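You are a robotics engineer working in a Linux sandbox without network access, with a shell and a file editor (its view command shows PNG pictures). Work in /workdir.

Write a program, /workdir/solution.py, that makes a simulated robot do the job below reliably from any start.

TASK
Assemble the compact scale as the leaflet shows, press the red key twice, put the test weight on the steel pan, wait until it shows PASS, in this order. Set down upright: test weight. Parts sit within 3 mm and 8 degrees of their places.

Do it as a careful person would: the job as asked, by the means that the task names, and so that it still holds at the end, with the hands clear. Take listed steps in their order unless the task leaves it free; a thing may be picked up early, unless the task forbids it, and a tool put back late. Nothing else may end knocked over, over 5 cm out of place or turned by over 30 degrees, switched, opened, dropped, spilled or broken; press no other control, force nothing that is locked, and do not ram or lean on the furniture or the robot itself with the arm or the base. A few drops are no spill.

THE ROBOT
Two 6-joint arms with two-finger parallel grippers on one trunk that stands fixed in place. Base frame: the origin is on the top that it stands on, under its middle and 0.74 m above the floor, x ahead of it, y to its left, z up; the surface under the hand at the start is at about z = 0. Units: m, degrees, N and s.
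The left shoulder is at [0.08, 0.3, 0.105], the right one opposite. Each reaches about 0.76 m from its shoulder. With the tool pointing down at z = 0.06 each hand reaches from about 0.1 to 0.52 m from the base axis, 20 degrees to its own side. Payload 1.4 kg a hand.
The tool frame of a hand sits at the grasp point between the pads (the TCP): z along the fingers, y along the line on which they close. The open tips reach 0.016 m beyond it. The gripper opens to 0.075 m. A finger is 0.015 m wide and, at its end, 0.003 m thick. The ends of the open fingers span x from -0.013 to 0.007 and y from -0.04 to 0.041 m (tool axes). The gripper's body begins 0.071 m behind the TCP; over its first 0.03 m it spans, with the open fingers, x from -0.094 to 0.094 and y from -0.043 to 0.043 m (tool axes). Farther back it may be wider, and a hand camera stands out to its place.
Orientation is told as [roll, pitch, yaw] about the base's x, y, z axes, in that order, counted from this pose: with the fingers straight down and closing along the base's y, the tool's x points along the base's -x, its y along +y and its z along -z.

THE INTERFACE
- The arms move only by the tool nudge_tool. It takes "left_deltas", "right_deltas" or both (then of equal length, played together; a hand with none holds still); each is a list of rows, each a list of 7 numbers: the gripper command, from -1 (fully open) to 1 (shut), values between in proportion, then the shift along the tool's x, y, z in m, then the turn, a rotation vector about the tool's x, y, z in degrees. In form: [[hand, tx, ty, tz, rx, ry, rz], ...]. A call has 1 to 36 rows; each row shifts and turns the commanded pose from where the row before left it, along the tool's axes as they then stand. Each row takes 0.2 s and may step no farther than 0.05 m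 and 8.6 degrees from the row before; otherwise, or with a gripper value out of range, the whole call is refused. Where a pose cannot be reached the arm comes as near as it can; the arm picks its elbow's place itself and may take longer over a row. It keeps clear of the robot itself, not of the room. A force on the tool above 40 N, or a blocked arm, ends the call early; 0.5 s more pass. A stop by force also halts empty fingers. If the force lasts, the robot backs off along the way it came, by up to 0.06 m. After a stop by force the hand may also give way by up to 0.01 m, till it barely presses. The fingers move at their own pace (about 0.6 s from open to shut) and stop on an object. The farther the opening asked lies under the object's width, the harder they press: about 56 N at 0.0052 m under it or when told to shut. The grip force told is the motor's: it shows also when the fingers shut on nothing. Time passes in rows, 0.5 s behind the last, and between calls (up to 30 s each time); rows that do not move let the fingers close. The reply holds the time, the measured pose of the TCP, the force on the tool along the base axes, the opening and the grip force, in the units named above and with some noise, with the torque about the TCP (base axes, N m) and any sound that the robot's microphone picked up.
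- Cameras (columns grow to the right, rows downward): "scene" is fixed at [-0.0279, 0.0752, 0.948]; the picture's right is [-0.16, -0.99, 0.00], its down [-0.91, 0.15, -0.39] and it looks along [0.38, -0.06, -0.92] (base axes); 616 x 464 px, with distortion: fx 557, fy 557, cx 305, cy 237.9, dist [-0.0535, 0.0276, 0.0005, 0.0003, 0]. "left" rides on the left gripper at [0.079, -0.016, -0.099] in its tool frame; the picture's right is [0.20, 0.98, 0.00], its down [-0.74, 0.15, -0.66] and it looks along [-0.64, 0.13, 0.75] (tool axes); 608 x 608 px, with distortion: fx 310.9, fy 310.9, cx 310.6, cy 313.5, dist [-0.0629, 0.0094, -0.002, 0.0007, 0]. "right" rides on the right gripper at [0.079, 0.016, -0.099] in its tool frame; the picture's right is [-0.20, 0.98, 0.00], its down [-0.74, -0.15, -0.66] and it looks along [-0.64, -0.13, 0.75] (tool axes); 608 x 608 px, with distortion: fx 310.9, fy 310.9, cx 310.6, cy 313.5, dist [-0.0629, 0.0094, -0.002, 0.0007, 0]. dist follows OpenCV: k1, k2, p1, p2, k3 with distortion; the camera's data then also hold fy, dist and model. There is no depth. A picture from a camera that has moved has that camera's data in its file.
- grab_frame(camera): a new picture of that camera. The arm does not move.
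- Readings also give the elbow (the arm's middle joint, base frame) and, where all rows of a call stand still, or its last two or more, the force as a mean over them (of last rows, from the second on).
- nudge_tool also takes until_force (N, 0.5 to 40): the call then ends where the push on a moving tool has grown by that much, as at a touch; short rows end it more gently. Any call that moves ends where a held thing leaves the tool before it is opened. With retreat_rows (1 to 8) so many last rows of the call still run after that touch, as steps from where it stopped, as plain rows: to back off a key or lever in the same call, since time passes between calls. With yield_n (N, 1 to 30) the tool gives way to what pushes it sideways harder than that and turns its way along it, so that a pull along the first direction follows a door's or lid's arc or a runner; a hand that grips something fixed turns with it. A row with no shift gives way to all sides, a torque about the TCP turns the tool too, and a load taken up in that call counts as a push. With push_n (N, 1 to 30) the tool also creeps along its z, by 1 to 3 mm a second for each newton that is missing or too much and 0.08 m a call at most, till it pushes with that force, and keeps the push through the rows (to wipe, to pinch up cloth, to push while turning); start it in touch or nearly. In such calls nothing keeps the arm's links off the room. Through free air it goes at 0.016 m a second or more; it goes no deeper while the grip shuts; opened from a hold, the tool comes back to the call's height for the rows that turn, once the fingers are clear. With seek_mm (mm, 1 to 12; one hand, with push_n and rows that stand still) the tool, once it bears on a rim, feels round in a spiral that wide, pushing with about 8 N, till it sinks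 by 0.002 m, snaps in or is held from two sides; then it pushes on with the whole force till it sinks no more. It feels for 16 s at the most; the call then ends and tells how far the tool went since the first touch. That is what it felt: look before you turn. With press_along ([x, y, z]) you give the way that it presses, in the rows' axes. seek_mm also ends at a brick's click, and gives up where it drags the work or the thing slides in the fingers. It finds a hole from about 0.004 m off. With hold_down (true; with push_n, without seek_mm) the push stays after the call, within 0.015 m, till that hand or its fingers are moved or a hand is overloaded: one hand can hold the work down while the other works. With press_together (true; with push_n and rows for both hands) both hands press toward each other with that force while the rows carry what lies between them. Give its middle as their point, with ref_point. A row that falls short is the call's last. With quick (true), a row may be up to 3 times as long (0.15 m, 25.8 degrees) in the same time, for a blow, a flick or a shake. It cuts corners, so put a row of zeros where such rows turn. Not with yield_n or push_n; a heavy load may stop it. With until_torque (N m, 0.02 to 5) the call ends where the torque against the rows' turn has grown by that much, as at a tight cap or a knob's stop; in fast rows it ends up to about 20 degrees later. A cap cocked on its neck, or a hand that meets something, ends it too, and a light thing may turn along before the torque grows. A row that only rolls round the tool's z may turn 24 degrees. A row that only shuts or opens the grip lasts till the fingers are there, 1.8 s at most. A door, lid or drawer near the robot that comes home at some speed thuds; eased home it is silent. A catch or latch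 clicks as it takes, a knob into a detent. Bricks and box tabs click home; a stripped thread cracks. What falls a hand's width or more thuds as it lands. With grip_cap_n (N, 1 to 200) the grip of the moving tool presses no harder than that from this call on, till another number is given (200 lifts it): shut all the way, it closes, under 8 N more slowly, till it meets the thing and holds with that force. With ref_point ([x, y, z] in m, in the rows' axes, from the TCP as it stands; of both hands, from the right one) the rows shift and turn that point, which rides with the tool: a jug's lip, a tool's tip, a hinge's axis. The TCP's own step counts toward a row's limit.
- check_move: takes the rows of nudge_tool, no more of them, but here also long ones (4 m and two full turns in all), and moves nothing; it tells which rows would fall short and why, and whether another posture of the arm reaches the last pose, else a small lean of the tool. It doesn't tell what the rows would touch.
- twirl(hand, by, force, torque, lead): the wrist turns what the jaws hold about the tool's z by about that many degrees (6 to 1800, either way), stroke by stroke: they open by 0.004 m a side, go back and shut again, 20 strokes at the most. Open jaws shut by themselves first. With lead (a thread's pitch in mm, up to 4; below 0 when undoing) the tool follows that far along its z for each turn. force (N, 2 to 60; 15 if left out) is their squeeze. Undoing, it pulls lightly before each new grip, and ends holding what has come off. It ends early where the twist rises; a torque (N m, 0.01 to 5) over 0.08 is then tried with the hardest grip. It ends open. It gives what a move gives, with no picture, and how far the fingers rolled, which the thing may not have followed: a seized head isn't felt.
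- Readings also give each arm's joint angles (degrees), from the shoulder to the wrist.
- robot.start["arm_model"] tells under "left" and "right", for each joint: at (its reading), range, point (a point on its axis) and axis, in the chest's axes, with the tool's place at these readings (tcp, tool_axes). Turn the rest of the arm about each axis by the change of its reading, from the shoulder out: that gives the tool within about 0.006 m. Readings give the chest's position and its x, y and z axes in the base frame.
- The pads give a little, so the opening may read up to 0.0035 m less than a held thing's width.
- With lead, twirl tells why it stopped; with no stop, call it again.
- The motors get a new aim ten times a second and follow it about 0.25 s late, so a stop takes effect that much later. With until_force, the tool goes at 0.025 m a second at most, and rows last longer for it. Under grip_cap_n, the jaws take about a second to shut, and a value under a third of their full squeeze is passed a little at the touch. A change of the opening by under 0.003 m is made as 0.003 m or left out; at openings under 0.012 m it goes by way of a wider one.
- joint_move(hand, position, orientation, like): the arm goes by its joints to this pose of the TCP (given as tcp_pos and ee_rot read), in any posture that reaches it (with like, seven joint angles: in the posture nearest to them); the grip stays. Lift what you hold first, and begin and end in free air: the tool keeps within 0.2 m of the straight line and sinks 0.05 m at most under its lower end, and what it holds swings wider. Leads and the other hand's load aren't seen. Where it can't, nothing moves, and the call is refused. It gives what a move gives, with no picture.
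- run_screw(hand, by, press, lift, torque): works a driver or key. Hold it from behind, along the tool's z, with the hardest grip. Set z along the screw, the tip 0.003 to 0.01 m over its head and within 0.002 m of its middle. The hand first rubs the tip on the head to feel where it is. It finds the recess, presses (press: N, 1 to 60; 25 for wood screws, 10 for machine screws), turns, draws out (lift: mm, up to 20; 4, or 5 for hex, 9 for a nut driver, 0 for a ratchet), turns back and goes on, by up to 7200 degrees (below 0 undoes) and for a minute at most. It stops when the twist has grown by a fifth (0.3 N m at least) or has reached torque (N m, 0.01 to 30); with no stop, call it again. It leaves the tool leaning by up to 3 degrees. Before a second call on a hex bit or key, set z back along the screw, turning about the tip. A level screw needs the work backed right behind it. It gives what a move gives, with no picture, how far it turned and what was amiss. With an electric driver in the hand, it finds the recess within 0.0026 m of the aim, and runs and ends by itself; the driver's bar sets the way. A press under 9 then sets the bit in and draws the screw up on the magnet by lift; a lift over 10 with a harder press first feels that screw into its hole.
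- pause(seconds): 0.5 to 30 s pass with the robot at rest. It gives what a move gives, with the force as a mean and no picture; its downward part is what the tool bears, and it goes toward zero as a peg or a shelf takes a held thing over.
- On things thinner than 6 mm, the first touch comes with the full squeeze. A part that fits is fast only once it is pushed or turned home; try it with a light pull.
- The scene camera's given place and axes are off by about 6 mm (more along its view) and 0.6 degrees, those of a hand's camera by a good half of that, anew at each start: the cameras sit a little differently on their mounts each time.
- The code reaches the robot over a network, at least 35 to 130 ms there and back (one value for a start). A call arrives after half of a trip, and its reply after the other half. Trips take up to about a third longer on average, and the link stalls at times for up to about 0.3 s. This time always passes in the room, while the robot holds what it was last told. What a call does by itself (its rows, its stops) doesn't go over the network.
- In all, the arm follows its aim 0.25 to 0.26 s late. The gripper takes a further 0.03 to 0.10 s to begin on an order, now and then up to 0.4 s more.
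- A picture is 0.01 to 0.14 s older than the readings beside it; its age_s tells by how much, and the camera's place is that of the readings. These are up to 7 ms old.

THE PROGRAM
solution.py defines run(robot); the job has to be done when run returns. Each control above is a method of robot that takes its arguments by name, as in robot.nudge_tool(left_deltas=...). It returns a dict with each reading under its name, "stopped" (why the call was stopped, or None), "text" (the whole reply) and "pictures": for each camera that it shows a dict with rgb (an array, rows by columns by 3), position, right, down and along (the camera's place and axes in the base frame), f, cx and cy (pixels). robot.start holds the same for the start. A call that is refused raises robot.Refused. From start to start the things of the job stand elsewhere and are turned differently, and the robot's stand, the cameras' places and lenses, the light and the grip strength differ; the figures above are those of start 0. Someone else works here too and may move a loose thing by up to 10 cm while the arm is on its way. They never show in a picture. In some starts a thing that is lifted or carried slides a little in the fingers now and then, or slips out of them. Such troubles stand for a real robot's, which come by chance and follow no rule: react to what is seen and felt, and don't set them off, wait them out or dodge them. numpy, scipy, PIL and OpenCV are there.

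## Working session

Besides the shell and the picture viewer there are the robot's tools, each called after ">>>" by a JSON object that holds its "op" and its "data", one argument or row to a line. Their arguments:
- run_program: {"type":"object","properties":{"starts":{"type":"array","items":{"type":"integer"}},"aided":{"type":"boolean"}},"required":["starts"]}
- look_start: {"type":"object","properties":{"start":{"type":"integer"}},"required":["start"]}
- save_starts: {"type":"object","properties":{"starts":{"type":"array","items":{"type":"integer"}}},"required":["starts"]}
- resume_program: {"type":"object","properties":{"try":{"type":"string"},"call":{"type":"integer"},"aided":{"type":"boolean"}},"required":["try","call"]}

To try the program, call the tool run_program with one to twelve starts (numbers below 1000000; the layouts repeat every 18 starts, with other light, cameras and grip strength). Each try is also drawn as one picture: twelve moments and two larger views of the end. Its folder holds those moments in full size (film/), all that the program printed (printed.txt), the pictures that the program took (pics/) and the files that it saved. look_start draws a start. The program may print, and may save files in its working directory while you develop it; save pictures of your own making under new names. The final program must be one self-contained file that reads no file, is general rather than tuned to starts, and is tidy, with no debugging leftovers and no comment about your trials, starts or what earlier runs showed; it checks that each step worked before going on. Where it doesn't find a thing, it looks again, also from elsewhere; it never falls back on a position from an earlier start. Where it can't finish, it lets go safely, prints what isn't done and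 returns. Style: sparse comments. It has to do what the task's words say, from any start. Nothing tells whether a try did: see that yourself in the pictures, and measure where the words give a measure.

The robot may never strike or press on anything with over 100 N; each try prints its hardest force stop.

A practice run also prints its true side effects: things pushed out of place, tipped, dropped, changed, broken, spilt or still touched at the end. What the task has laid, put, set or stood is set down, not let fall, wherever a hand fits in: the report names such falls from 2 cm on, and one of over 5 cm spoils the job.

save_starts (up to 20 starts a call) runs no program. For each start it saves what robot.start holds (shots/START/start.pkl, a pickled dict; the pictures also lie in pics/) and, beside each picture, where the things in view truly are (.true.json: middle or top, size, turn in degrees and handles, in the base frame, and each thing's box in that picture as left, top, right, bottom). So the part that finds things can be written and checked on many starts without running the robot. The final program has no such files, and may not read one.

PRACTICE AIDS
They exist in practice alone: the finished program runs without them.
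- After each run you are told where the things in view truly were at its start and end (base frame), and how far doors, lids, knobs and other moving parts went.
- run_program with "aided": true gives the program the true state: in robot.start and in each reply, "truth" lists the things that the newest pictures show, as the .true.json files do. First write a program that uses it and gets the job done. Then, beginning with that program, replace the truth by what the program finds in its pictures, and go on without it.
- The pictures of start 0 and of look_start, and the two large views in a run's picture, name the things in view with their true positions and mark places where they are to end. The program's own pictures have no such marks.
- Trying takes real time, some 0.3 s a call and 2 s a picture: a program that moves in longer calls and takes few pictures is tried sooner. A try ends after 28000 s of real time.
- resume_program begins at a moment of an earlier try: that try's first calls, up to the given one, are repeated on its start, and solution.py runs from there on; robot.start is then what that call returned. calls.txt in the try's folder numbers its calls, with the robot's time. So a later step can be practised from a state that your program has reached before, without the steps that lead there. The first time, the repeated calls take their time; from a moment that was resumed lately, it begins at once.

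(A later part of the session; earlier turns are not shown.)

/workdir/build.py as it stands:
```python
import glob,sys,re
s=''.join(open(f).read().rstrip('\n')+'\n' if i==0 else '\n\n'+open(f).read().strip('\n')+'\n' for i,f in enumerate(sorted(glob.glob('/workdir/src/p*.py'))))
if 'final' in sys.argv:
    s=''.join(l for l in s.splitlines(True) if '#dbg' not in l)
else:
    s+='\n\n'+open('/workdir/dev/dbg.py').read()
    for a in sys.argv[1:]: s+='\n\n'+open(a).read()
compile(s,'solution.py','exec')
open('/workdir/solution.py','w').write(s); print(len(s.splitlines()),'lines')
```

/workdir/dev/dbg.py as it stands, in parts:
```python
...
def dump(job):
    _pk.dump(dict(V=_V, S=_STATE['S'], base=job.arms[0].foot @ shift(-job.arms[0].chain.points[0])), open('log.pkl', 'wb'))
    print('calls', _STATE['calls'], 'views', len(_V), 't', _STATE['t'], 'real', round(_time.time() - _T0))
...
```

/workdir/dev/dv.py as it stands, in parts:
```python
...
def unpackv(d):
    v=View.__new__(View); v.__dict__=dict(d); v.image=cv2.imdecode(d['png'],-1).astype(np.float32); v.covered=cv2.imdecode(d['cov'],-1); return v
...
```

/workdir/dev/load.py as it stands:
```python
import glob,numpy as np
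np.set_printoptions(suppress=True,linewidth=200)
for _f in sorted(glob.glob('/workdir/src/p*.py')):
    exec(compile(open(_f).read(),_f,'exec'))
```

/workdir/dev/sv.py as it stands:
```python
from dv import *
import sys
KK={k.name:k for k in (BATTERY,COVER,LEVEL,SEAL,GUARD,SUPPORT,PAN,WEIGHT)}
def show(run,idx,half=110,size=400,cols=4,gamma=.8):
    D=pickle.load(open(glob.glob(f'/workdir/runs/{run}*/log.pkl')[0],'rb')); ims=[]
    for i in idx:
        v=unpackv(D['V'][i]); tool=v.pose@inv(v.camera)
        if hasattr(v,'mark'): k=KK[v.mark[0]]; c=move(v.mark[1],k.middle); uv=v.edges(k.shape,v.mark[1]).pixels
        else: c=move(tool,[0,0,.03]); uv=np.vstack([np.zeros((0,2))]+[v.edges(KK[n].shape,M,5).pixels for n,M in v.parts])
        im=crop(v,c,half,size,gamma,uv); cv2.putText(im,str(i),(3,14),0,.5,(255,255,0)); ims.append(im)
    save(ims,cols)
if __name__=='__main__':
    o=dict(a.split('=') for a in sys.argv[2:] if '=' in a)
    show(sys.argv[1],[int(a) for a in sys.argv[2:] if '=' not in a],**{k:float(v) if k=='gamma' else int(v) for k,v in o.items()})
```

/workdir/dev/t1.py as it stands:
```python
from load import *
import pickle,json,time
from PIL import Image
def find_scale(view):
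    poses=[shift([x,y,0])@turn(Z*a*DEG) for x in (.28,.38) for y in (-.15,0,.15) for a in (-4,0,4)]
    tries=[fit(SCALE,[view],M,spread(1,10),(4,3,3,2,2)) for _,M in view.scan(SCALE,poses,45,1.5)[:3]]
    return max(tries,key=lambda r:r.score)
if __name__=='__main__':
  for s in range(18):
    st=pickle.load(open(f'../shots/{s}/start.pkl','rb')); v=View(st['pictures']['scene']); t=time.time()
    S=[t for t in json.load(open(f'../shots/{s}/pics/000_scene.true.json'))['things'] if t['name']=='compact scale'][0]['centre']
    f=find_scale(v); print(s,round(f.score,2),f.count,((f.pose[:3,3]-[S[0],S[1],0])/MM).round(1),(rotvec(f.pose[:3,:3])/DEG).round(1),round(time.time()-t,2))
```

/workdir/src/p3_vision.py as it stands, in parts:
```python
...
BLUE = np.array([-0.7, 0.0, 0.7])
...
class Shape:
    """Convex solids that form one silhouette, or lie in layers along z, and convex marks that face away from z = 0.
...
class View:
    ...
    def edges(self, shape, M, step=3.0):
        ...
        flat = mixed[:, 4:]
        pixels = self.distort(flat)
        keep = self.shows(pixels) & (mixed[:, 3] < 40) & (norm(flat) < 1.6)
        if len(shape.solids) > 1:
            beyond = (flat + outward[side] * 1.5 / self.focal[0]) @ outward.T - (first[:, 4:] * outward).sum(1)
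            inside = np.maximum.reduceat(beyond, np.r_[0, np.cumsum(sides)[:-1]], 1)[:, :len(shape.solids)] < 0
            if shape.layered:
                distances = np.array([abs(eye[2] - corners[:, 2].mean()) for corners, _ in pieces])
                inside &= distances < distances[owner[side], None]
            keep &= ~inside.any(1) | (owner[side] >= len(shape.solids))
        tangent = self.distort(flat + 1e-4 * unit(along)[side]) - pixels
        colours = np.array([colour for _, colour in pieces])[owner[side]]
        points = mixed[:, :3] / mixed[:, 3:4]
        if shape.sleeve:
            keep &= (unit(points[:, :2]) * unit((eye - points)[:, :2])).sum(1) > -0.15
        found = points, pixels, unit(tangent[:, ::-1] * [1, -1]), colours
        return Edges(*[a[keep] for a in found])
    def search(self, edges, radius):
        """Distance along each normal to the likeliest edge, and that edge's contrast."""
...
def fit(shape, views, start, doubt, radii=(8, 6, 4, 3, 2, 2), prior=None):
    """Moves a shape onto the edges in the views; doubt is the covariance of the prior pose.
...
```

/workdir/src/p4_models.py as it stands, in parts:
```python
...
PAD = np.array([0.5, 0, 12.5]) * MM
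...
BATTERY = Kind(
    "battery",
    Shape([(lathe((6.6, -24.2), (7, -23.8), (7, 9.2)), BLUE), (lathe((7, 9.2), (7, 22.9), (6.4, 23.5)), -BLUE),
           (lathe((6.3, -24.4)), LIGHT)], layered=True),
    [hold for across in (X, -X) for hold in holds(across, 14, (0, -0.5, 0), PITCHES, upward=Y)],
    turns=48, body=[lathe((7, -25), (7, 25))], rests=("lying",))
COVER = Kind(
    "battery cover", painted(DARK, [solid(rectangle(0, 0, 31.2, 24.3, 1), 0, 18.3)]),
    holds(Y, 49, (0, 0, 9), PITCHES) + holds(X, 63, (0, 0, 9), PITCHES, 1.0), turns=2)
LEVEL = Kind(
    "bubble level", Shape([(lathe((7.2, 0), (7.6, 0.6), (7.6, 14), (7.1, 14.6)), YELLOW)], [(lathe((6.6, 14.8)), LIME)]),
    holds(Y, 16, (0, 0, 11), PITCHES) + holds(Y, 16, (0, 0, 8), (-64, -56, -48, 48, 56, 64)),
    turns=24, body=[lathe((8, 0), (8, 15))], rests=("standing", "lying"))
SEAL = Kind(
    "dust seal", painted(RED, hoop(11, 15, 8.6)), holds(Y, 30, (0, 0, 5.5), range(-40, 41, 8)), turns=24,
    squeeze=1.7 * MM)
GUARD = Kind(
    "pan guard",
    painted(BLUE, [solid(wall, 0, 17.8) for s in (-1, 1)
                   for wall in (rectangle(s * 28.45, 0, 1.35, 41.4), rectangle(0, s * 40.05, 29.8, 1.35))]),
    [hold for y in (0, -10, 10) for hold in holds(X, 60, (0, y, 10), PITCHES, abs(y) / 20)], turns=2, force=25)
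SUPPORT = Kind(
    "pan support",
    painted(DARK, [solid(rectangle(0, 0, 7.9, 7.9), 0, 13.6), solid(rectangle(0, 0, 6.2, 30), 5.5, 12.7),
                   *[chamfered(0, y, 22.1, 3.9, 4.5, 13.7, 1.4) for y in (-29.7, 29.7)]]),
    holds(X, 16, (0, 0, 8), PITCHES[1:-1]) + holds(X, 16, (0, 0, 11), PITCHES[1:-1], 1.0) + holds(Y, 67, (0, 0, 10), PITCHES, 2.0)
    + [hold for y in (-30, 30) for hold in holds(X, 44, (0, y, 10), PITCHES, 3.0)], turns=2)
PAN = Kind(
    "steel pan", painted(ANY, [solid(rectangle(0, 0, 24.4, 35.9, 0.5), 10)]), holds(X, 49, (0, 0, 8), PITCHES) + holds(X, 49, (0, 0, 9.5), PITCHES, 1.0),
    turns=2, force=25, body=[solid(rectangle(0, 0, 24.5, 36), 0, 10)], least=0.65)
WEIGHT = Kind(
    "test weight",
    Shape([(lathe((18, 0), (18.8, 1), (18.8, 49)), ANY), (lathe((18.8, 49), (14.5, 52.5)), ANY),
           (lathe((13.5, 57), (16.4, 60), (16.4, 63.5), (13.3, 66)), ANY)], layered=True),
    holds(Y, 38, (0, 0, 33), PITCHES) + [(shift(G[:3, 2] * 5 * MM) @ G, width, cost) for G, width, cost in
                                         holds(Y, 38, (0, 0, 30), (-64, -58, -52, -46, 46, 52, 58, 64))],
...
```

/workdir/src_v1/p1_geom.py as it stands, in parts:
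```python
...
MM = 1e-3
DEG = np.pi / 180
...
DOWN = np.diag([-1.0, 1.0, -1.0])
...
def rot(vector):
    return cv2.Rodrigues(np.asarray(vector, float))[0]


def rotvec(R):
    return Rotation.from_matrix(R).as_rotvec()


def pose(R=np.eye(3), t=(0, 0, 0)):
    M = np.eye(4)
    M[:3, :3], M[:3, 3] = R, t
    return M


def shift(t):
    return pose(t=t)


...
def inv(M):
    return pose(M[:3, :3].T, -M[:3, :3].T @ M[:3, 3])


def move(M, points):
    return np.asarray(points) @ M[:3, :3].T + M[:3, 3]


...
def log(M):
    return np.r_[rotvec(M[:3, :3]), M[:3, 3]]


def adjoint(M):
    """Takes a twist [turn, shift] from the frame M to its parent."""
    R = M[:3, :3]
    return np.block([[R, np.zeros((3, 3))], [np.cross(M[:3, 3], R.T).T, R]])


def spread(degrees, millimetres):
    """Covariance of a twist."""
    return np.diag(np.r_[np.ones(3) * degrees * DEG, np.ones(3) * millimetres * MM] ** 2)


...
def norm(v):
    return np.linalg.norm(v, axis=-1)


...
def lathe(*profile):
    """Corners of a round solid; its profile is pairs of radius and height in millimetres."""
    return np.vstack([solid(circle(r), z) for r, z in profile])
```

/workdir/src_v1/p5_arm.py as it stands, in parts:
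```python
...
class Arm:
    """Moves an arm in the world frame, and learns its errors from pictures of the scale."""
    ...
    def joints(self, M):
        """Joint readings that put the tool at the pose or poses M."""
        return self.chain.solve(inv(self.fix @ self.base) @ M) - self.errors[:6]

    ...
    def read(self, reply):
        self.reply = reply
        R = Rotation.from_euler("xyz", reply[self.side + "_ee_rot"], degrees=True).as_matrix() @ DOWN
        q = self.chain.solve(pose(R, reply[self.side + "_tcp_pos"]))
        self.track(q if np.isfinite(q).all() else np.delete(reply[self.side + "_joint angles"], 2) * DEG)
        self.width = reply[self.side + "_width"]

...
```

```bash
cd /workdir; sed -i 's/inside &= distances < distances\[owner\[side\], None\]/inside \&= distances[:len(shape.solids)] < distances[owner[side], None]/' src/p3_vision.py; cd dev; python3 z2.py
```

```text
13
[  6.89 -24.7    9.2   22.67] [0.85 0.79 0.86 0.76 0.91 0.8  0.76 0.74 0.85 0.76 0.82 0.86 0.  ]
[  6.85 -24.75   9.2   22.62] [0.95 0.89 0.94 0.84 0.94 0.88 0.89 0.76 0.94 0.82 0.94 0.94 0.  ]
[  6.84 -24.75   9.2   22.61] [0.95 0.88 0.93 0.85 0.93 0.87 0.88 0.75 0.95 0.83 0.94 0.94 0.  ]
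011_start8 PLAN 0.96 [-142.8  306.6    8.2] [0.2 0.6 1.2] ax 0.5
011_start8 SEATED 0.87 [79.4 -0.6 37.1] [-0.6 -0.6  1.1] ax 0.6
011_start8 PLAN 0.93 [-91.5 181.7  16.9] [-0.5 -0.3  0.9] ax 0.5
011_start8 SEATED 0.86 [56.5 -0.6 36.8] [ 0.5 -0.6  0.8] ax 0.6
016_start2 PLAN 0.93 [-191.9   31.9    8.2] [-0.9 -0.1  1.2] ax 0.6
016_start2 SEATED 0.88 [79.4 -0.6 37.1] [-0.6 -0.6  1.1] ax 0.6
016_start2 PLAN 0.89 [-99.7 309.4   8. ] [0.3 1.4 1. ] ax 1.0
016_start2 SEATED 0.75 [56.5 -0.6 37. ] [-0.5 -0.6  1. ] ax 0.6
016_start3 PLAN 0.94 [-199.5   77.9    7.8] [-0.5 -0.1  0.8] ax 0.1
016_start3 SEATED 0.84 [79.6 -0.6 37.1] [-0.4 -0.6  1.1] ax 0.6
016_start3 PLAN 0.94 [-18.1 255.9  16.4] [-0.1 -0.1  0.4] ax 0.1
016_start3 PLAN 0.94 [ 22.4 117.9  16.3] [0.4 0.9 0.3] ax 1.0
[  6.84 -24.75   9.2   22.61] [0.96 0.87 0.93 0.86 0.93 0.88 0.89 0.75 0.94 0.84 0.94 0.94 0.  ]
```

```bash
cd /workdir; python3 - <<'E'
p='src/p4_models.py'; s=open(p).read()
i=s.index('    Shape([(lathe((6.6, -24.2)'); j=s.index('    [hold for across in (X, -X)')
s=s[:i]+'''    Shape([(lathe((6.9, -24.15), (6.9, 9.8)), BLUE), (lathe((6.9, 9.8), (6.9, 23.2)), -BLUE)],
          [(lathe((6.9, -24.15)), -BLUE), (lathe((6.9, 23.2)), BLUE)], layered=True, sleeve=True),
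'''+s[j:]
open(p,'w').write(s)
E
cd dev; cat > z3.py <<'E'
from dv import *
import sys
KK={k.name:k for k in (BATTERY,COVER,LEVEL,SEAL,GUARD,SUPPORT,PAN,WEIGHT)}
name=sys.argv[1]; k=KK[name]
for r in sys.argv[2:]:
    D=pickle.load(open(glob.glob(f'../runs/{r}*/log.pkl')[0],'rb'))
    for i,d in enumerate(D['V']):
        if d.get('mark',[0])[0]!=name: continue
        v=unpackv(d); M=d['mark'][1]; tool=v.pose@inv(v.camera); g=inv(M)@tool; about=adjoint(g@shift(PAD))
        f=fit(k.shape,[v],M,about@spread([.7,5,.7],[3,.7,3])@about.T); c=move(f.pose,k.middle)
        t=min([t['centre']-D['S'] for t in d['truth'] if t['name'].endswith(name)],key=lambda t:norm(t-c))
        sd=np.sqrt(np.diag(inv_:=np.linalg.inv(about)@np.linalg.inv(f.information+np.linalg.inv(about@spread([.7,5,.7],[3,.7,3])@about.T))@np.linalg.inv(about).T))
        print(r,i,round(f.score,2),f.count,'old',((move(M,k.middle)-t)/MM).round(1),'new',((c-t)/MM).round(1),'in tool',(move(inv(tool),c)/MM).round(1),round(rotvec((inv(tool)@f.pose@inv(M)@tool)[:3,:3])[1]/DEG,1),(sd[[1,3,5]]/[DEG,MM,MM]).round(1))
E
python3 z3.py battery 016_start3 016_start2
```

```text
016_start3 23 0.89 39 old [-0.7 -0.3  0.2] new [-0.8  0.5  0.8] in tool [ 1.3 -0.2 10.7] -0.2 [1.2 1.  1.2]
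016_start3 24 0.75 33 old [-0.1 -1.   0.3] new [-0.6  0.8  2.1] in tool [ 2.3 -0.9  9.4] 0.9 [1.4 1.3 1.6]
016_start3 25 0.86 38 old [-0.2 -1.4 -0.1] new [-0.1 -1.3 -0.4] in tool [ 0.5  0.  11.6] -0.6 [1.2 1.  1.3]
016_start3 26 0.86 38 old [-0.3 -1.9  0.1] new [-0.3 -1.5  0.1] in tool [ 0.7 -0.  11.3] -0.4 [1.1 1.  1.3]
016_start3 27 0.89 39 old [ 0.1 -1.2 -0.2] new [ 0.  -0.7 -0. ] in tool [ 0.7 -0.1 11.2] -0.2 [1.2 1.  1.3]
016_start3 28 0.86 36 old [-0.  -2.  -1.2] new [-0.1 -1.9 -1.4] in tool [-0.2  0.2 11.3] -0.9 [1.4 1.2 1.5]
016_start3 34 0.86 36 old [ 0.3  0.4 -0.1] new [ 0.  -0.1  0.9] in tool [-0.  -0.4 10.5] 1.8 [1.1 1.1 1.2]
016_start3 35 0.86 37 old [-0.2  0.   0.1] new [0.  1.  1.7] in tool [ 0.5 -0.4  9.8] 2.2 [1.2 1.1 1.2]
016_start3 36 0.86 38 old [-0.4  0.1 -0.4] new [-0.2  0.9  1.1] in tool [ 0.5 -0.5 10. ] 2.1 [1.2 1.1 1.2]
016_start3 40 0.82 37 old [ 0.8  2.  -1. ] new [0.2 0.5 0.2] in tool [ 2.6 -0.1  9.2] 0.0 [0.9 1.  1.3]
016_start3 41 0.67 29 old [-0.4 -2.2 -0.8] new [-0.1 -1.7 -0.8] in tool [ 1.5 -0.1 10.5] -0.4 [1.1 1.3 1.7]
016_start3 42 0.31 13 old [ 0.1 -2.7 -3.1] new [-0.  -3.  -3.3] in tool [ 0.  -0.4 10.6] 2.4 [2.3 1.8 1.9]
016_start2 23 0.87 39 old [-1.1 -0.   1. ] new [-0.7 -0.2  0.5] in tool [ 0.4 -0.8 11.4] -0.6 [2.  0.8 0.9]
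016_start2 24 0.68 30 old [-0.2 -1.1  0.7] new [-0.4 -0.8  0.2] in tool [ 0.3 -0.9 11.4] 0.6 [2.3 1.1 1.2]
016_start2 25 0.75 33 old [-0.1 -1.4  0.4] new [-0.3 -1.1 -0.2] in tool [ 0.5 -1.  11.5] 1.4 [2.1 1.1 1.1]
016_start2 26 0.86 38 old [-0.4 -1.1  0.6] new [-0.6 -0.6 -0.1] in tool [ 0.2 -1.1 11.8] 0.1 [2.3 0.9 1. ]
016_start2 32 0.76 32 old [0.9 1.3 0.2] new [ 0.9  1.3 -0. ] in tool [-1.4  0.1 11.9] -0.9 [0.9 1.2 1.6]
016_start2 33 0.72 31 old [-0.1 -1.1 -0.3] new [-0.1 -0.7 -0.3] in tool [-1.2 -0.1 11.5] -0.7 [0.8 1.3 1.7]
016_start2 34 0.61 25 old [-0.1 -1.3 -0.1] new [ 0.  -1.  -0.2] in tool [-1.3  0.3 11.6] -0.6 [0.9 1.4 1.8]
```

```bash
cd /workdir/dev; python3 sv.py 016_start2 49 62 71 half=130 size=450 cols=3; python3 -c "
from dv import *
D=pickle.load(open('../runs/016_start2/log.pkl','rb'))
for i in (49,62):
    d=D['V'][i]; T=d['pose']@inv(d['camera']); print((T[:3,3]/MM).round(1),T[:3,:3].round(2).tolist(),d['width'],(d['joints']/DEG).round(1),[(n,(m[:3,3]/MM).round(1)) for n,m in d['parts'] if 'level' in n], [t['centre']-D['S'] for t in d['truth'] if 'level' in t['name']])"
```

```text
[-144.   194.5   37.5] [[1.0, -0.01, 0.0], [-0.01, -1.0, 0.0], [0.0, -0.0, -1.0]] 0.0304 [  76.2   44.9   61.    72.5   91.4 -101.5] [('bubble level', array([-144. ,  193.6,    0.6]))] [array([-0.144,  0.193,  0.008])]
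[-143.2  193.7   39.3] [[1.0, -0.01, 0.0], [-0.01, -1.0, 0.01], [0.0, -0.01, -1.0]] 0.0304 [  76.2   44.3   61.6   72.2   91.3 -101.2] [('bubble level', array([-144. ,  193.5,    0.4]))] [array([-0.144,  0.193,  0.008])]
```

View /workdir/v/a.png

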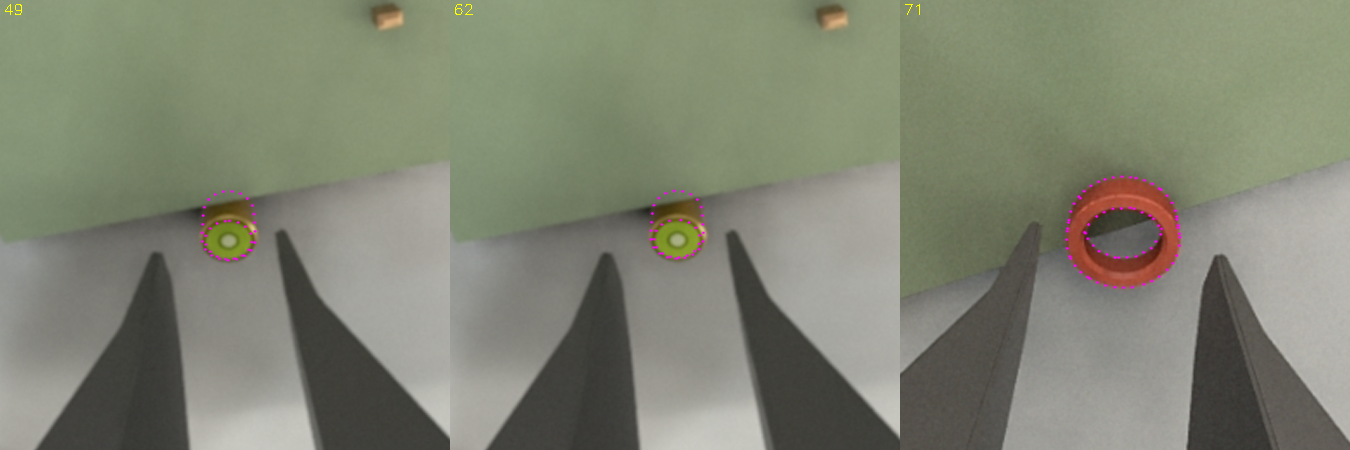

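```bash
cd /workdir; cat dev/e_settle.py; python3 - <<'E'
import re,numpy as np
for r in ('016_start2','016_start3'):
    seq=[];last=-9;n=0
    for l in open(f'runs/{r}/log.txt'):
        w=l.split(); c=int(w[0][1:])
        if w[2]=='PLAN': tag=' '.join(re.findall(r'left|right',l))+' '+w[3][:3]+w[4][:3]
        if w[2]=='align':
            v=[float(x) for x in re.search(r'\[(.*?)\]',l).group(1).split()]
            if c!=last+1 and seq:
                if len(seq)>2 and n<45: print(r[-1],last,t0,' | '.join('%.1f %.1f %.1f'%tuple(v) for v in seq)); n+=1
                seq=[]
            seq.append(v); last=c; t0=tag
E
```

```text
def run(robot):
    import pickle
    out=[]
    for side,sg in (('left',1),('right',-1)):
        a=Arm(robot,side,np.eye(4))
        for p,R in (((.36,.05*sg,.10),rot(Y*-10*DEG)@DOWN),((.30,.12*sg,.10),rot(Z*-70*sg*DEG)@DOWN)):
            M=pose(R,p); goal=a.joints(M); a.run([goal,goal])
            ch=a.joints(shift(-.008*Z)@M)-goal; s=np.where(ch>-.05*DEG,1,-1)
            def rec(tag,way,pace):
                a.run(way,pace,free=False); out.append((side,p,tag,a.q-goal,a.aim-goal,s,a.chain.jacobian(goal)))
            B=a.STICTION*s; G=goal+B
            for k in range(6):
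                b=goal-s*(np.maximum(abs(ch),.6*DEG))-B; rec('A',[b,b,(b+G)/2,G,G],.4)
            for k in range(6):
                b=goal-s*(np.maximum(abs(ch),.6*DEG))-B; rec('B',[b,b,b,G,G],1)
            for k in range(6):
                b=goal-s*(np.maximum(abs(ch),1.3*DEG))-B; rec('C',[b,b,b,G,G],1)
            for k in range(6):
                b=goal-s*(.3*DEG)-B; rec('D',[b,b,b]+list(np.linspace(b,G,12))+[G],1)
            for k in range(6):
                rec('F',[goal+B*f for f in (-2.5,-2.5,2,2,-1.6,-1.6,1.3,1.3,-1.1,-1.1,.9,.9,-.7,-.7,0,0)],1)
            b=goal-s*(.6*DEG)-B; rec('E0',[b,b,b],1)
            for k in range(14): rec('E',[goal+s*(k*.08-.4)*DEG+B],1)
            for k in range(3): rec('W',[a.aim]*3,1)
        a.run([a.rest])
    pickle.dump(out,open('o.pkl','wb'))
2 81 right batrig 2.0 0.4 11.3 | -0.3 -2.2 -0.3 | 0.4 1.4 -0.5
2 92 right batrig -2.2 -0.4 9.6 | -0.3 0.1 -3.2 | 0.4 0.5 1.3 | -0.1 0.4 1.5
2 97 right batrig 0.3 -1.0 1.4 | -1.0 0.2 -0.5 | -0.6 0.4 0.2 | -0.2 0.4 -0.0
2 129 left batlef -1.4 -1.2 11.7 | -1.3 0.6 -1.8 | 2.5 0.1 3.0 | -2.7 0.4 -3.3
2 140 left batlef -0.1 1.1 4.7 | -1.3 1.0 0.0 | -0.0 0.2 -1.1
2 179 left batcov 0.3 1.9 9.0 | -1.1 0.6 -0.9 | 1.9 -2.2 2.7 | -1.8 1.4 -1.1
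2 187 left batcov -2.4 -0.7 -2.4 | 0.5 -1.3 3.0 | 0.1 0.0 1.6 | 1.0 0.3 1.9 | 0.6 0.5 1.4 | -1.0 0.0 -2.9 | 0.4 -0.5 1.9
2 220 right bublev 1.4 2.5 12.0 | 1.1 -3.3 -4.1 | 1.0 1.5 2.5 | -0.6 -1.5 -1.5
2 274 right bublev -1.9 0.2 9.1 | -0.6 -1.5 -0.1 | 1.1 1.3 -0.1 | -0.1 -2.9 -2.8
2 287 right bublev -2.1 -1.1 4.8 | 0.1 0.3 1.1 | 1.6 0.0 0.5 | 0.8 -0.4 -0.2 | 0.3 0.1 0.1
2 328 left dussea -0.1 1.8 10.2 | -0.1 0.9 -3.2 | 0.8 -1.1 2.3 | 0.3 -0.6 -0.6
2 368 right pangua 1.5 -2.5 5.5 | -0.0 0.8 0.0 | -0.3 -0.0 -0.0 | 1.2 -0.5 0.5 | 1.1 -0.0 -0.0 | -0.2 0.9 -0.2 | -1.1 -0.3 -0.8
2 395 right pansup 0.2 -0.7 10.2 | -2.0 -0.3 -0.3 | 1.9 0.6 -0.1 | -0.8 -0.1 1.2
2 410 right pansup -1.0 -1.1 6.1 | -1.7 -1.4 0.1 | 0.8 0.3 -0.1 | -0.2 -0.5 -0.2 | 1.6 -1.2 -1.1 | 0.4 -1.5 0.5 | -0.3 0.6 -1.2 | 0.6 1.2 2.2
2 450 right stepan -1.3 -1.8 10.5 | 0.7 0.7 1.6 | -0.5 -0.3 -3.8 | 1.2 1.4 2.7
2 474 right stepan 1.0 0.7 16.0 | 0.6 -1.2 -1.1 | 0.5 -0.7 1.1 | -0.7 -2.1 1.5 | 1.6 2.0 0.5 | -0.7 -0.6 -1.1
2 488 right stepan 1.0 -0.1 16.9 | 0.8 1.2 -0.4 | -0.5 0.6 0.2 | -1.1 -1.0 1.0 | -0.8 -0.3 -0.7
2 515 right teswei -2.3 0.3 9.6 | 0.1 -0.8 1.6 | 0.9 -2.2 1.1 | 0.2 0.4 -0.0
2 526 right teswei 2.2 -3.8 3.8 | -1.1 -1.6 -1.5 | 0.1 0.5 1.4 | 0.3 -0.1 -2.1
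3 91 left batlef -3.0 -2.0 9.0 | -1.5 1.2 -3.3 | 1.3 -0.3 1.8 | 0.3 0.5 -0.6 | 0.3 1.0 -1.3 | 0.8 0.7 1.1 | -1.5 1.6 -3.0 | 1.6 -1.7 4.6
3 96 left batlef -1.6 0.5 -3.6 | 2.9 -2.8 3.6 | -1.5 1.7 -2.5 | -0.6 0.6 -0.4
3 165 left batlef -0.9 2.2 8.5 | -1.1 -0.3 2.2 | 0.1 -0.7 -0.5 | 0.4 -0.4 -0.2
3 210 left batcov 0.1 2.4 9.2 | -0.9 0.6 0.5 | 0.1 -0.5 -0.5 | 0.6 -1.0 -2.1 | -0.4 -0.8 1.1 | 0.2 0.1 -0.5 | -0.3 -0.7 0.3 | 0.0 0.7 -1.4 | -0.9 0.3 0.1 | 0.3 0.4 0.2
3 215 left batcov 1.7 -0.8 -3.8 | -0.9 -0.3 -2.3 | 0.2 -0.1 -0.0
3 221 left batcov -0.3 0.3 -7.6 | 1.8 0.0 1.0 | -2.1 2.2 -3.5 | -0.3 -0.1 0.3
3 247 left batcov -2.2 2.3 9.5 | 0.0 1.1 -0.1 | -0.9 1.8 -0.2 | 1.0 -0.3 0.2
3 258 left batcov 1.6 2.4 9.2 | -1.3 -0.7 2.2 | 0.3 -0.9 0.5 | -1.9 1.9 -2.9
3 263 left batcov -0.3 -1.4 2.4 | -0.0 0.4 -2.9 | 0.7 -0.3 2.7 | -0.6 0.7 -3.0
3 267 left batcov 1.1 0.5 1.5 | -0.9 0.0 1.3 | -0.1 -0.4 0.7
3 276 left batcov 0.4 -1.3 -3.6 | -0.9 0.6 -4.9 | -0.3 0.0 -0.3 | -0.7 -0.6 -0.1 | -0.5 0.5 -0.8 | 2.8 -1.5 2.4 | -2.8 1.7 -3.4
3 281 left batcov 1.7 -1.2 4.7 | -1.1 0.8 -4.8 | 0.5 0.1 2.7 | -0.5 0.7 -0.2
3 288 left batcov -0.6 0.2 -8.1 | -0.1 -1.2 -1.0 | 0.6 -1.1 0.4 | -2.6 2.3 -2.2
3 293 left batcov 0.7 0.2 1.9 | 0.9 0.3 -0.9 | 1.1 -0.9 0.4 | -2.2 1.4 -2.3
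3 298 left batcov 1.1 -2.3 4.1 | -0.6 1.4 -1.5 | 0.7 -0.1 1.3 | -1.1 1.3 -2.8
3 303 left batcov 1.5 -2.1 3.6 | -1.3 -0.8 -2.9 | 1.4 0.2 2.0 | -0.7 0.3 -1.7
3 339 left batcov 1.0 2.7 9.2 | -1.7 1.0 0.0 | 1.1 -2.3 1.1 | -1.6 -0.1 -0.9
3 344 left batcov -1.5 -0.7 0.4 | -0.5 -0.8 2.0 | 0.2 0.7 -1.4 | -0.2 0.4 -0.1
3 350 left batcov -0.4 0.3 -5.4 | 0.8 -0.7 -4.0 | -1.3 1.0 -2.4 | 0.7 -1.3 2.7
3 356 left batcov -0.2 -0.2 -7.2 | 0.5 0.1 -3.2 | 0.2 -0.5 0.1
3 395 left batcov 1.3 2.7 10.9 | -1.8 0.4 -1.3 | -0.0 -1.7 0.8 | -0.4 -0.4 -0.7 | -0.7 -1.0 -0.3 | 1.0 -0.8 1.7 | -1.9 1.8 -2.6 | 0.7 -0.4 -0.2
3 408 left batcov -0.4 0.6 -7.7 | 1.8 -1.9 -0.5 | -1.5 1.4 -4.7 | 1.0 -1.0 3.2
3 413 left batcov -1.4 0.4 -2.7 | -1.5 0.7 -2.2 | 1.2 -1.5 4.5 | -0.1 -0.5 -1.0
3 448 left batcov 2.4 1.2 11.3 | -1.4 1.2 -1.6 | -0.7 1.1 -0.8 | 1.6 -1.3 2.9
3 455 left batcov -0.8 0.5 -8.4 | 0.9 -1.9 -2.5 | 0.5 0.9 1.5 | -0.1 0.6 -0.2
3 461 left batcov -0.1 -1.1 -5.9 | -0.2 -0.2 -2.7 | -1.2 0.3 -3.2 | 0.9 -0.1 2.8
3 499 left batcov 0.1 2.6 9.9 | -0.0 0.2 -0.9 | 1.0 1.6 -0.0 | 0.5 -1.1 1.0 | -1.1 0.3 -2.4 | 1.0 -1.4 3.7
3 503 left batcov -2.9 0.3 -4.9 | 1.2 -1.1 1.9 | -0.2 0.0 -0.5
3 509 left batcov 0.3 -0.3 -4.4 | 0.3 0.2 -3.9 | -0.9 0.1 -1.3 | -0.6 -0.6 -0.5
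3 516 left batcov -0.8 0.3 -7.6 | 1.2 -1.5 0.5 | -1.6 0.8 -2.5 | 0.4 -1.0 3.8
3 557 left batcov -1.1 1.6 9.2 | 0.6 -1.3 -2.2 | -0.6 -0.4 0.2 | -1.2 -1.1 0.4 | -0.8 -0.2 0.1 | 0.9 -0.2 1.2 | -0.3 0.6 2.0
3 561 left batcov -1.2 0.7 -0.2 | 0.5 -0.0 -1.2 | 0.3 -0.3 0.5
3 571 left batcov -0.4 0.5 -8.3 | -0.1 0.1 -4.9 | 0.5 -0.5 1.0 | -0.8 1.4 -2.3
3 576 left batcov 1.3 -0.1 2.4 | 1.0 0.2 -1.4 | -1.0 1.0 -1.3 | 1.1 -0.7 2.1
```

```bash
cd /workdir; cat > dev/e_band.py <<'E'
def run(robot):
    import pickle
    out=[]
    for side,sg in (('left',1),('right',-1)):
        a=Arm(robot,side,np.eye(4))
        for p,R in (((.26,.15*sg,.12),rot(Z*-70*sg*DEG)@DOWN),((.36,.05*sg,.10),rot(Y*-5*DEG)@DOWN),((.44,-.05*sg,.10),rot(Z*-40*sg*DEG)@rot(Y*-10*DEG)@DOWN)):
            M=pose(R,p); goal=a.joints(M); a.run([goal,goal]); s=np.array([1,1,-1,1,1,1])
            for A in (.25,.4,.6,1.0):
                for n in (1,6):
                    for k in range(5):
                        G=goal+s*A*DEG*(-1)**k
                        a.run(list(np.linspace(a.aim,G,n+1)[1:])+[G],1,free=False); out.append((side,p,A,n,k,(a.q-goal)*s*(-1)**k))
        a.run([a.rest])
    pickle.dump(out,open('o.pkl','wb'))
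E
python3 build.py dev/e_band.py
```

```text
1471 lines
```

>>> {"op": "run_program", "data": {
  "starts": [3,2],
  "aided": true
}}

```text
start 3: the program crashed; ended at 125 s after 82 calls; force stops 0; side effects: none; picture: runs/017_start3/film.png
truly, at the start (base frame, m): dust seal middle [0.218, 0.199, 0.014], turned -97.0 degrees; steel pan middle [0.363, -0.073, 0.014], turned -90.0 degrees; pan guard middle [0.4, -0.21, 0.018], turned -65.0 degrees; penlight battery middle [0.119, 0.13, 0.007], turned -85.0 degrees; penlight battery middle [0.3, 0.308, 0.016], turned -135.0 degrees; battery cover middle [0.433, 0.185, 0.018], turned 15.0 degrees; bubble level middle [0.227, 0.278, 0.017], turned 95.0 degrees; pan support middle [0.193, -0.05, 0.016], turned 95.0 degrees; red key middle [0.255, 0.018, 0.031], slid to -0.0 (shut 0.0, open 0.002); test weight middle [0.189, -0.143, 0.042], turned -116.0 degrees; steel pan top [0.363, -0.073, 0.019], turned -90.0 degrees; compact scale middle [0.318, 0.052, 0.03], turned -90.0 degrees; scale job board middle [0.318, 0.052, 0.012], turned -90.0 degrees; leaflet middle [0.584, 0.043, 0.133], turned -89.0 degrees; grey key middle [0.232, 0.018, 0.031], slid to -0.0 (shut 0.0, open 0.002)
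truly, at the end (base frame, m): dust seal middle [0.218, 0.199, 0.014], turned -97.0 degrees; steel pan middle [0.363, -0.073, 0.014], turned -90.0 degrees; pan guard middle [0.4, -0.21, 0.018], turned -65.0 degrees; penlight battery middle [0.119, 0.13, 0.007], turned -85.0 degrees; penlight battery middle [0.3, 0.308, 0.016], turned -135.0 degrees; battery cover middle [0.433, 0.185, 0.018], turned 15.0 degrees; bubble level middle [0.227, 0.278, 0.017], turned 95.0 degrees; pan support middle [0.193, -0.05, 0.016], turned 95.0 degrees; red key middle [0.255, 0.018, 0.031], slid to -0.0 (shut 0.0, open 0.002); test weight middle [0.189, -0.143, 0.042], turned -116.0 degrees; steel pan top [0.363, -0.073, 0.019], turned -90.0 degrees; compact scale middle [0.318, 0.052, 0.03], turned -90.0 degrees; scale job board middle [0.318, 0.052, 0.012], turned -90.0 degrees; grey key middle [0.232, 0.018, 0.031], slid to -0.0 (shut 0.0, open 0.002); leaflet middle [0.584, 0.043, 0.133], turned -89.0 degrees
truly, parts that move: red key slides from 0 (shut) to 2 (open) mm: -0 at the start, -0 to -0 on the way, -0 at the end; grey key slides from 0 (shut) to 2 (open) mm: -0 at the start, -0 to -0 on the way, -0 at the end
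  r = _umath_linalg.det(a, signature=signature)
Traceback (most recent call last):
  File "solution.py", line 1464, in run
    M=pose(R,p); goal=a.joints(M); a.run([goal,goal]); s=np.array([1,1,-1,1,1,1])
                                   ~~~~~^^^^^^^^^^^^^
  File "solution.py", line 634, in run
    rows, expected = self.rows(way, pace), self.q
                     ~~~~~~~~~^^^^^^^^^^^
  File "solution.py", line 615, in rows
    d = log(inv(M) @ self.chain.forward(goal))
  File "solution.py", line 57, in log
    return np.r_[rotvec(M[:3, :3]), M[:3, 3]]
                 ~~~~~~^^^^^^^^^^^
  File "solution.py", line 27, in rotvec
    return Rotation.from_matrix(R).as_rotvec()
           ~~~~~~~~~~~~~~~~~~~~^^^
  File "scipy/spatial/transform/_rotation.pyx", line 1159, in scipy.spatial.transform._rotation.Rotation.from_matrix
numpy.linalg.LinAlgError: SVD did not converge

start 2: the program crashed; ended at 131 s after 82 calls; force stops 0; side effects: none; picture: runs/017_start2/film.png
truly, at the start (base frame, m): dust seal middle [0.358, 0.211, 0.014], turned 103.0 degrees; steel pan middle [0.413, -0.173, 0.014], turned -90.0 degrees; pan guard middle [0.464, -0.296, 0.018], turned -134.0 degrees; penlight battery middle [0.177, -0.016, 0.007], turned 143.0 degrees; penlight battery middle [0.268, 0.26, 0.007], turned 34.0 degrees; battery cover middle [0.392, 0.133, 0.018], turned -165.0 degrees; bubble level middle [0.224, 0.145, 0.008], turned -81.0 degrees; pan support middle [0.247, -0.277, 0.016], turned 144.0 degrees; red key middle [0.305, -0.082, 0.031], slid to -0.0 (shut 0.0, open 0.002); test weight middle [0.335, -0.286, 0.042], turned -171.0 degrees; steel pan top [0.413, -0.173, 0.019], turned -90.0 degrees; compact scale middle [0.368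, -0.048, 0.03], turned -90.0 degrees; grey key middle [0.282, -0.082, 0.031], slid to -0.0 (shut 0.0, open 0.002); scale job board middle [0.368, -0.048, 0.012], turned -90.0 degrees; leaflet middle [0.628, -0.048, 0.133], turned -90.0 degrees; duster middle [0.618, 0.652, 0.021], its own corners [[0.557, 0.625, 0.001], [0.523, 0.701, 0.004], [0.632, 0.601, 0.042], [0.673, 0.568, 0.001]], 21% lying open
truly, at the end (base frame, m): dust seal middle [0.358, 0.211, 0.014], turned 103.0 degrees; steel pan middle [0.413, -0.173, 0.014], turned -90.0 degrees; pan guard middle [0.464, -0.296, 0.018], turned -134.0 degrees; penlight battery middle [0.177, -0.016, 0.007], turned 143.0 degrees; penlight battery middle [0.268, 0.26, 0.007], turned 34.0 degrees; battery cover middle [0.392, 0.133, 0.018], turned -165.0 degrees; bubble level middle [0.224, 0.145, 0.008], turned -81.0 degrees; pan support middle [0.247, -0.277, 0.016], turned 144.0 degrees; red key middle [0.305, -0.082, 0.031], slid to -0.0 (shut 0.0, open 0.002); test weight middle [0.335, -0.286, 0.042], turned -171.0 degrees; steel pan top [0.413, -0.173, 0.019], turned -90.0 degrees; compact scale middle [0.368, -0.048, 0.03], turned -90.0 degrees; scale job board middle [0.368, -0.048, 0.012], turned -90.0 degrees; grey key middle [0.282, -0.082, 0.031], slid to -0.0 (shut 0.0, open 0.002); leaflet middle [0.628, -0.048, 0.133], turned -90.0 degrees
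truly, parts that move: red key slides from 0 (shut) to 2 (open) mm: -0 at the start, -0 to -0 on the way, -0 at the end; grey key slides from 0 (shut) to 2 (open) mm: -0 at the start, -0 to -0 on the way, -0 at the end
  r = _umath_linalg.det(a, signature=signature)
Traceback (most recent call last):
  File "solution.py", line 1464, in run
    M=pose(R,p); goal=a.joints(M); a.run([goal,goal]); s=np.array([1,1,-1,1,1,1])
                                   ~~~~~^^^^^^^^^^^^^
  File "solution.py", line 634, in run
    rows, expected = self.rows(way, pace), self.q
                     ~~~~~~~~~^^^^^^^^^^^
  File "solution.py", line 615, in rows
    d = log(inv(M) @ self.chain.forward(goal))
  File "solution.py", line 57, in log
    return np.r_[rotvec(M[:3, :3]), M[:3, 3]]
                 ~~~~~~^^^^^^^^^^^
  File "solution.py", line 27, in rotvec
    return Rotation.from_matrix(R).as_rotvec()
           ~~~~~~~~~~~~~~~~~~~~^^^
  File "scipy/spatial/transform/_rotation.pyx", line 1159, in scipy.spatial.transform._rotation.Rotation.from_matrix
numpy.linalg.LinAlgError: SVD did not converge
```

```bash
cd /workdir; sed -i 's/((.44,-.05\*sg,.10),rot(Z\*-40\*sg\*DEG)@rot(Y\*-10\*DEG)@DOWN)/((.42,-.04*sg,.10),rot(Z*-43*sg*DEG)@rot(Y*-16*DEG)@DOWN)/' dev/e_band.py; cd dev; python3 -c "
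from dv import *
class R: start=pickle.load(open('../shots/3/start.pkl','rb'))
a=Arm(R,'left',np.eye(4)); print(a.joints(pose(rot(Z*-43*DEG)@rot(Y*-16*DEG)@DOWN,(.42,-.04,.1)))/DEG)"; cd ..; python3 build.py dev/e_band.py
```

```text
[43.37886677 53.5874158  31.36544217 79.03907186 90.10442913  0.36419051]
1471 lines
```

>>> {"op": "run_program", "data": {
  "starts": [3,2],
  "aided": true
}}

```text
start 3: the program ran to its end; ended at 378 s after 248 calls; force stops 0; side effects: none; picture: runs/018_start3/film.png
truly, at the start (base frame, m): dust seal middle [0.218, 0.199, 0.014], turned -97.0 degrees; steel pan middle [0.363, -0.073, 0.014], turned -90.0 degrees; pan guard middle [0.4, -0.21, 0.018], turned -65.0 degrees; penlight battery middle [0.119, 0.13, 0.007], turned -85.0 degrees; penlight battery middle [0.3, 0.308, 0.016], turned -135.0 degrees; battery cover middle [0.433, 0.185, 0.018], turned 15.0 degrees; bubble level middle [0.227, 0.278, 0.017], turned 95.0 degrees; pan support middle [0.193, -0.05, 0.016], turned 95.0 degrees; red key middle [0.255, 0.018, 0.031], slid to -0.0 (shut 0.0, open 0.002); test weight middle [0.189, -0.143, 0.042], turned -116.0 degrees; steel pan top [0.363, -0.073, 0.019], turned -90.0 degrees; compact scale middle [0.318, 0.052, 0.03], turned -90.0 degrees; scale job board middle [0.318, 0.052, 0.012], turned -90.0 degrees; leaflet middle [0.584, 0.043, 0.133], turned -89.0 degrees; grey key middle [0.232, 0.018, 0.031], slid to -0.0 (shut 0.0, open 0.002)
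truly, at the end (base frame, m): dust seal middle [0.218, 0.199, 0.014], turned -97.0 degrees; steel pan middle [0.363, -0.073, 0.014], turned -90.0 degrees; pan guard middle [0.4, -0.21, 0.018], turned -65.0 degrees; penlight battery middle [0.119, 0.13, 0.007], turned -85.0 degrees; penlight battery middle [0.3, 0.308, 0.016], turned -135.0 degrees; battery cover middle [0.433, 0.185, 0.018], turned 15.0 degrees; bubble level middle [0.227, 0.278, 0.017], turned 95.0 degrees; pan support middle [0.193, -0.05, 0.016], turned 95.0 degrees; red key middle [0.255, 0.018, 0.031], slid to -0.0 (shut 0.0, open 0.002); test weight middle [0.189, -0.143, 0.042], turned -116.0 degrees; steel pan top [0.363, -0.073, 0.019], turned -90.0 degrees; compact scale middle [0.318, 0.052, 0.03], turned -90.0 degrees; scale job board middle [0.318, 0.052, 0.012], turned -90.0 degrees; leaflet middle [0.584, 0.043, 0.133], turned -89.0 degrees; grey key middle [0.232, 0.018, 0.031], slid to -0.0 (shut 0.0, open 0.002)
truly, parts that move: red key slides from 0 (shut) to 2 (open) mm: -0 at the start, -0 to -0 on the way, -0 at the end; grey key slides from 0 (shut) to 2 (open) mm: -0 at the start, -0 to -0 on the way, -0 at the end

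start 2: the program ran to its end; ended at 395 s after 248 calls; force stops 0; side effects: none; picture: runs/018_start2/film.png
truly, at the start (base frame, m): dust seal middle [0.358, 0.211, 0.014], turned 103.0 degrees; steel pan middle [0.413, -0.173, 0.014], turned -90.0 degrees; pan guard middle [0.464, -0.296, 0.018], turned -134.0 degrees; penlight battery middle [0.177, -0.016, 0.007], turned 143.0 degrees; penlight battery middle [0.268, 0.26, 0.007], turned 34.0 degrees; battery cover middle [0.392, 0.133, 0.018], turned -165.0 degrees; bubble level middle [0.224, 0.145, 0.008], turned -81.0 degrees; pan support middle [0.247, -0.277, 0.016], turned 144.0 degrees; red key middle [0.305, -0.082, 0.031], slid to -0.0 (shut 0.0, open 0.002); test weight middle [0.335, -0.286, 0.042], turned -171.0 degrees; steel pan top [0.413, -0.173, 0.019], turned -90.0 degrees; compact scale middle [0.368, -0.048, 0.03], turned -90.0 degrees; grey key middle [0.282, -0.082, 0.031], slid to -0.0 (shut 0.0, open 0.002); scale job board middle [0.368, -0.048, 0.012], turned -90.0 degrees; leaflet middle [0.628, -0.048, 0.133], turned -90.0 degrees; duster middle [0.618, 0.652, 0.021], its own corners [[0.557, 0.625, 0.001], [0.523, 0.701, 0.004], [0.632, 0.601, 0.042], [0.673, 0.568, 0.001]], 21% lying open
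truly, at the end (base frame, m): dust seal middle [0.358, 0.211, 0.014], turned 103.0 degrees; steel pan middle [0.413, -0.173, 0.014], turned -90.0 degrees; pan guard middle [0.464, -0.296, 0.018], turned -134.0 degrees; penlight battery middle [0.177, -0.016, 0.007], turned 143.0 degrees; penlight battery middle [0.268, 0.26, 0.007], turned 34.0 degrees; battery cover middle [0.392, 0.133, 0.018], turned -165.0 degrees; bubble level middle [0.224, 0.145, 0.008], turned -81.0 degrees; pan support middle [0.247, -0.277, 0.016], turned 144.0 degrees; red key middle [0.305, -0.082, 0.031], slid to -0.0 (shut 0.0, open 0.002); test weight middle [0.335, -0.286, 0.042], turned -171.0 degrees; steel pan top [0.413, -0.173, 0.019], turned -90.0 degrees; compact scale middle [0.368, -0.048, 0.03], turned -90.0 degrees; grey key middle [0.282, -0.082, 0.031], slid to -0.0 (shut 0.0, open 0.002); scale job board middle [0.368, -0.048, 0.012], turned -90.0 degrees; leaflet middle [0.628, -0.048, 0.133], turned -90.0 degrees; duster middle [0.618, 0.652, 0.021], its own corners [[0.557, 0.625, 0.001], [0.523, 0.701, 0.004], [0.632, 0.601, 0.042], [0.673, 0.568, 0.001]], 21% lying open
truly, parts that move: red key slides from 0 (shut) to 2 (open) mm: -0 at the start, -0 to -0 on the way, -0 at the end; grey key slides from 0 (shut) to 2 (open) mm: -0 at the start, -0 to -0 on the way, -0 at the end
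```

```bash
cd /workdir; python3 - <<'E'
import pickle,numpy as np,itertools
np.set_printoptions(suppress=True,linewidth=200,precision=2)
for r in ('018_start2','018_start3'):
    o=pickle.load(open(f'runs/{r}/o.pkl','rb'))
    for key,g in itertools.groupby(o,key=lambda e:e[:2]):
        g=list(g); print(r[-1],key)
        for n in (1,6):
            print('  n',n,' | '.join(' '.join('%.2f'%x for x in A-np.degrees(np.mean([e[5] for e in g if e[2]==A and e[3]==n and e[4]>0],0))[:5]) for A in (.25,.4,.6,1.0)))
E
```

```text
2 ('left', (0.26, 0.15, 0.12))
  n 1 0.09 0.24 0.25 0.24 0.09 | 0.14 0.26 0.20 0.19 0.24 | 0.19 0.46 0.39 0.29 0.30 | 0.06 0.40 0.36 0.34 0.22
  n 6 0.09 0.24 0.21 0.20 0.18 | 0.19 0.23 0.24 0.21 0.29 | 0.19 0.23 0.25 0.40 0.37 | 0.23 0.18 0.14 0.31 0.46
2 ('left', (0.36, 0.05, 0.1))
  n 1 0.13 0.11 0.09 0.02 0.18 | 0.18 0.33 0.27 0.25 0.25 | 0.16 0.43 0.21 0.30 0.25 | 0.11 0.63 0.37 0.39 0.34
  n 6 0.09 0.21 0.17 0.17 0.15 | 0.17 0.19 -0.03 0.01 0.26 | 0.18 0.47 0.22 0.31 0.42 | 0.20 0.41 0.15 0.24 0.51
2 ('left', (0.42, -0.04, 0.1))
  n 1 0.11 0.33 0.27 0.22 0.16 | 0.20 0.20 0.10 0.17 0.20 | 0.23 0.19 -0.40 -0.07 0.37 | 0.17 0.32 0.11 0.17 0.32
  n 6 0.09 -0.16 -0.75 -0.42 0.15 | 0.20 0.50 0.45 0.43 0.34 | 0.12 0.38 0.87 0.49 0.34 | 0.20 0.31 0.02 0.09 0.48
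2 ('right', (0.26, -0.15, 0.12))
  n 1 0.15 0.22 0.21 0.18 0.19 | 0.19 0.32 0.38 0.30 0.28 | 0.27 0.34 0.33 0.25 0.28 | 0.16 0.26 0.20 0.24 0.23
  n 6 0.14 0.18 0.17 0.19 0.17 | 0.21 0.28 0.23 0.28 0.25 | 0.25 0.29 0.29 0.41 0.36 | 0.11 0.29 0.13 0.33 0.27
2 ('right', (0.36, -0.05, 0.1))
  n 1 0.10 0.23 0.10 0.10 0.13 | 0.18 0.41 0.47 0.42 0.11 | 0.17 0.51 0.37 0.31 0.20 | 0.16 0.44 0.22 0.30 0.21
  n 6 0.10 0.20 0.08 0.10 0.12 | 0.20 0.22 -0.04 0.01 0.20 | 0.16 0.38 0.11 0.21 0.28 | 0.26 0.47 0.17 0.33 0.46
2 ('right', (0.42, 0.04, 0.1))
  n 1 0.17 0.27 0.21 0.22 0.20 | 0.22 0.44 0.71 0.47 0.19 | 0.25 0.59 0.60 0.49 0.15 | 0.26 0.48 0.12 0.24 0.24
  n 6 0.14 0.35 0.43 0.31 0.24 | 0.18 0.25 0.38 0.25 0.28 | 0.22 -0.00 -0.46 -0.06 0.28 | 0.20 0.26 0.30 0.28 0.32
3 ('left', (0.26, 0.15, 0.12))
  n 1 0.10 0.25 0.25 0.25 0.10 | 0.26 0.20 0.14 0.17 0.28 | 0.21 0.23 0.23 0.28 0.26 | 0.28 0.14 0.06 0.23 0.38
  n 6 0.12 0.18 0.11 0.15 0.15 | 0.16 0.15 0.10 0.23 0.25 | 0.29 0.24 0.24 0.34 0.40 | 0.32 0.28 0.20 0.34 0.44
3 ('left', (0.36, 0.05, 0.1))
  n 1 0.12 0.21 0.20 0.20 0.07 | 0.20 0.40 0.33 0.29 0.22 | 0.23 0.45 0.15 0.23 0.17 | 0.17 0.62 0.45 0.42 0.23
  n 6 0.18 0.29 0.36 0.33 0.24 | 0.18 0.26 0.06 0.11 0.20 | 0.17 0.34 0.07 0.19 0.32 | 0.18 0.54 0.42 0.51 0.36
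3 ('left', (0.42, -0.04, 0.1))
  n 1 0.15 -0.18 -0.59 -0.26 0.20 | 0.21 0.14 0.13 0.17 0.18 | 0.27 0.44 0.35 0.26 0.24 | 0.16 0.27 -0.28 -0.03 0.22
  n 6 0.12 0.33 0.71 0.37 0.21 | 0.20 0.47 0.59 0.34 0.28 | 0.19 0.51 0.76 0.44 0.33 | 0.16 0.31 0.17 0.14 0.42
3 ('right', (0.26, -0.15, 0.12))
  n 1 0.09 0.23 0.23 0.21 0.15 | 0.09 0.30 0.26 0.18 0.16 | 0.23 0.41 0.19 0.27 0.28 | 0.19 0.24 0.08 0.14 0.28
  n 6 0.15 0.15 0.13 0.15 0.24 | 0.20 0.29 0.29 0.21 0.22 | 0.23 0.41 0.35 0.40 0.33 | 0.24 0.28 0.20 0.31 0.39
3 ('right', (0.36, -0.05, 0.1))
  n 1 0.17 0.25 0.19 0.16 0.15 | 0.22 0.33 0.13 0.14 0.27 | 0.24 0.49 0.12 0.17 0.27 | 0.24 0.37 0.04 0.15 0.44
  n 6 0.16 0.28 0.33 0.28 0.23 | 0.20 0.16 -0.12 -0.03 0.36 | 0.15 0.36 0.16 0.26 0.33 | 0.23 0.58 0.43 0.40 0.49
3 ('right', (0.42, 0.04, 0.1))
  n 1 0.11 0.26 0.27 0.31 0.20 | 0.20 0.29 0.04 0.10 0.19 | 0.33 0.26 0.16 0.22 0.42 | 0.18 0.70 0.93 0.61 0.26
  n 6 0.09 0.23 -0.11 0.11 0.16 | 0.19 0.25 0.04 0.11 0.26 | 0.20 0.16 -0.11 0.06 0.37 | 0.24 0.47 0.55 0.36 0.43
```

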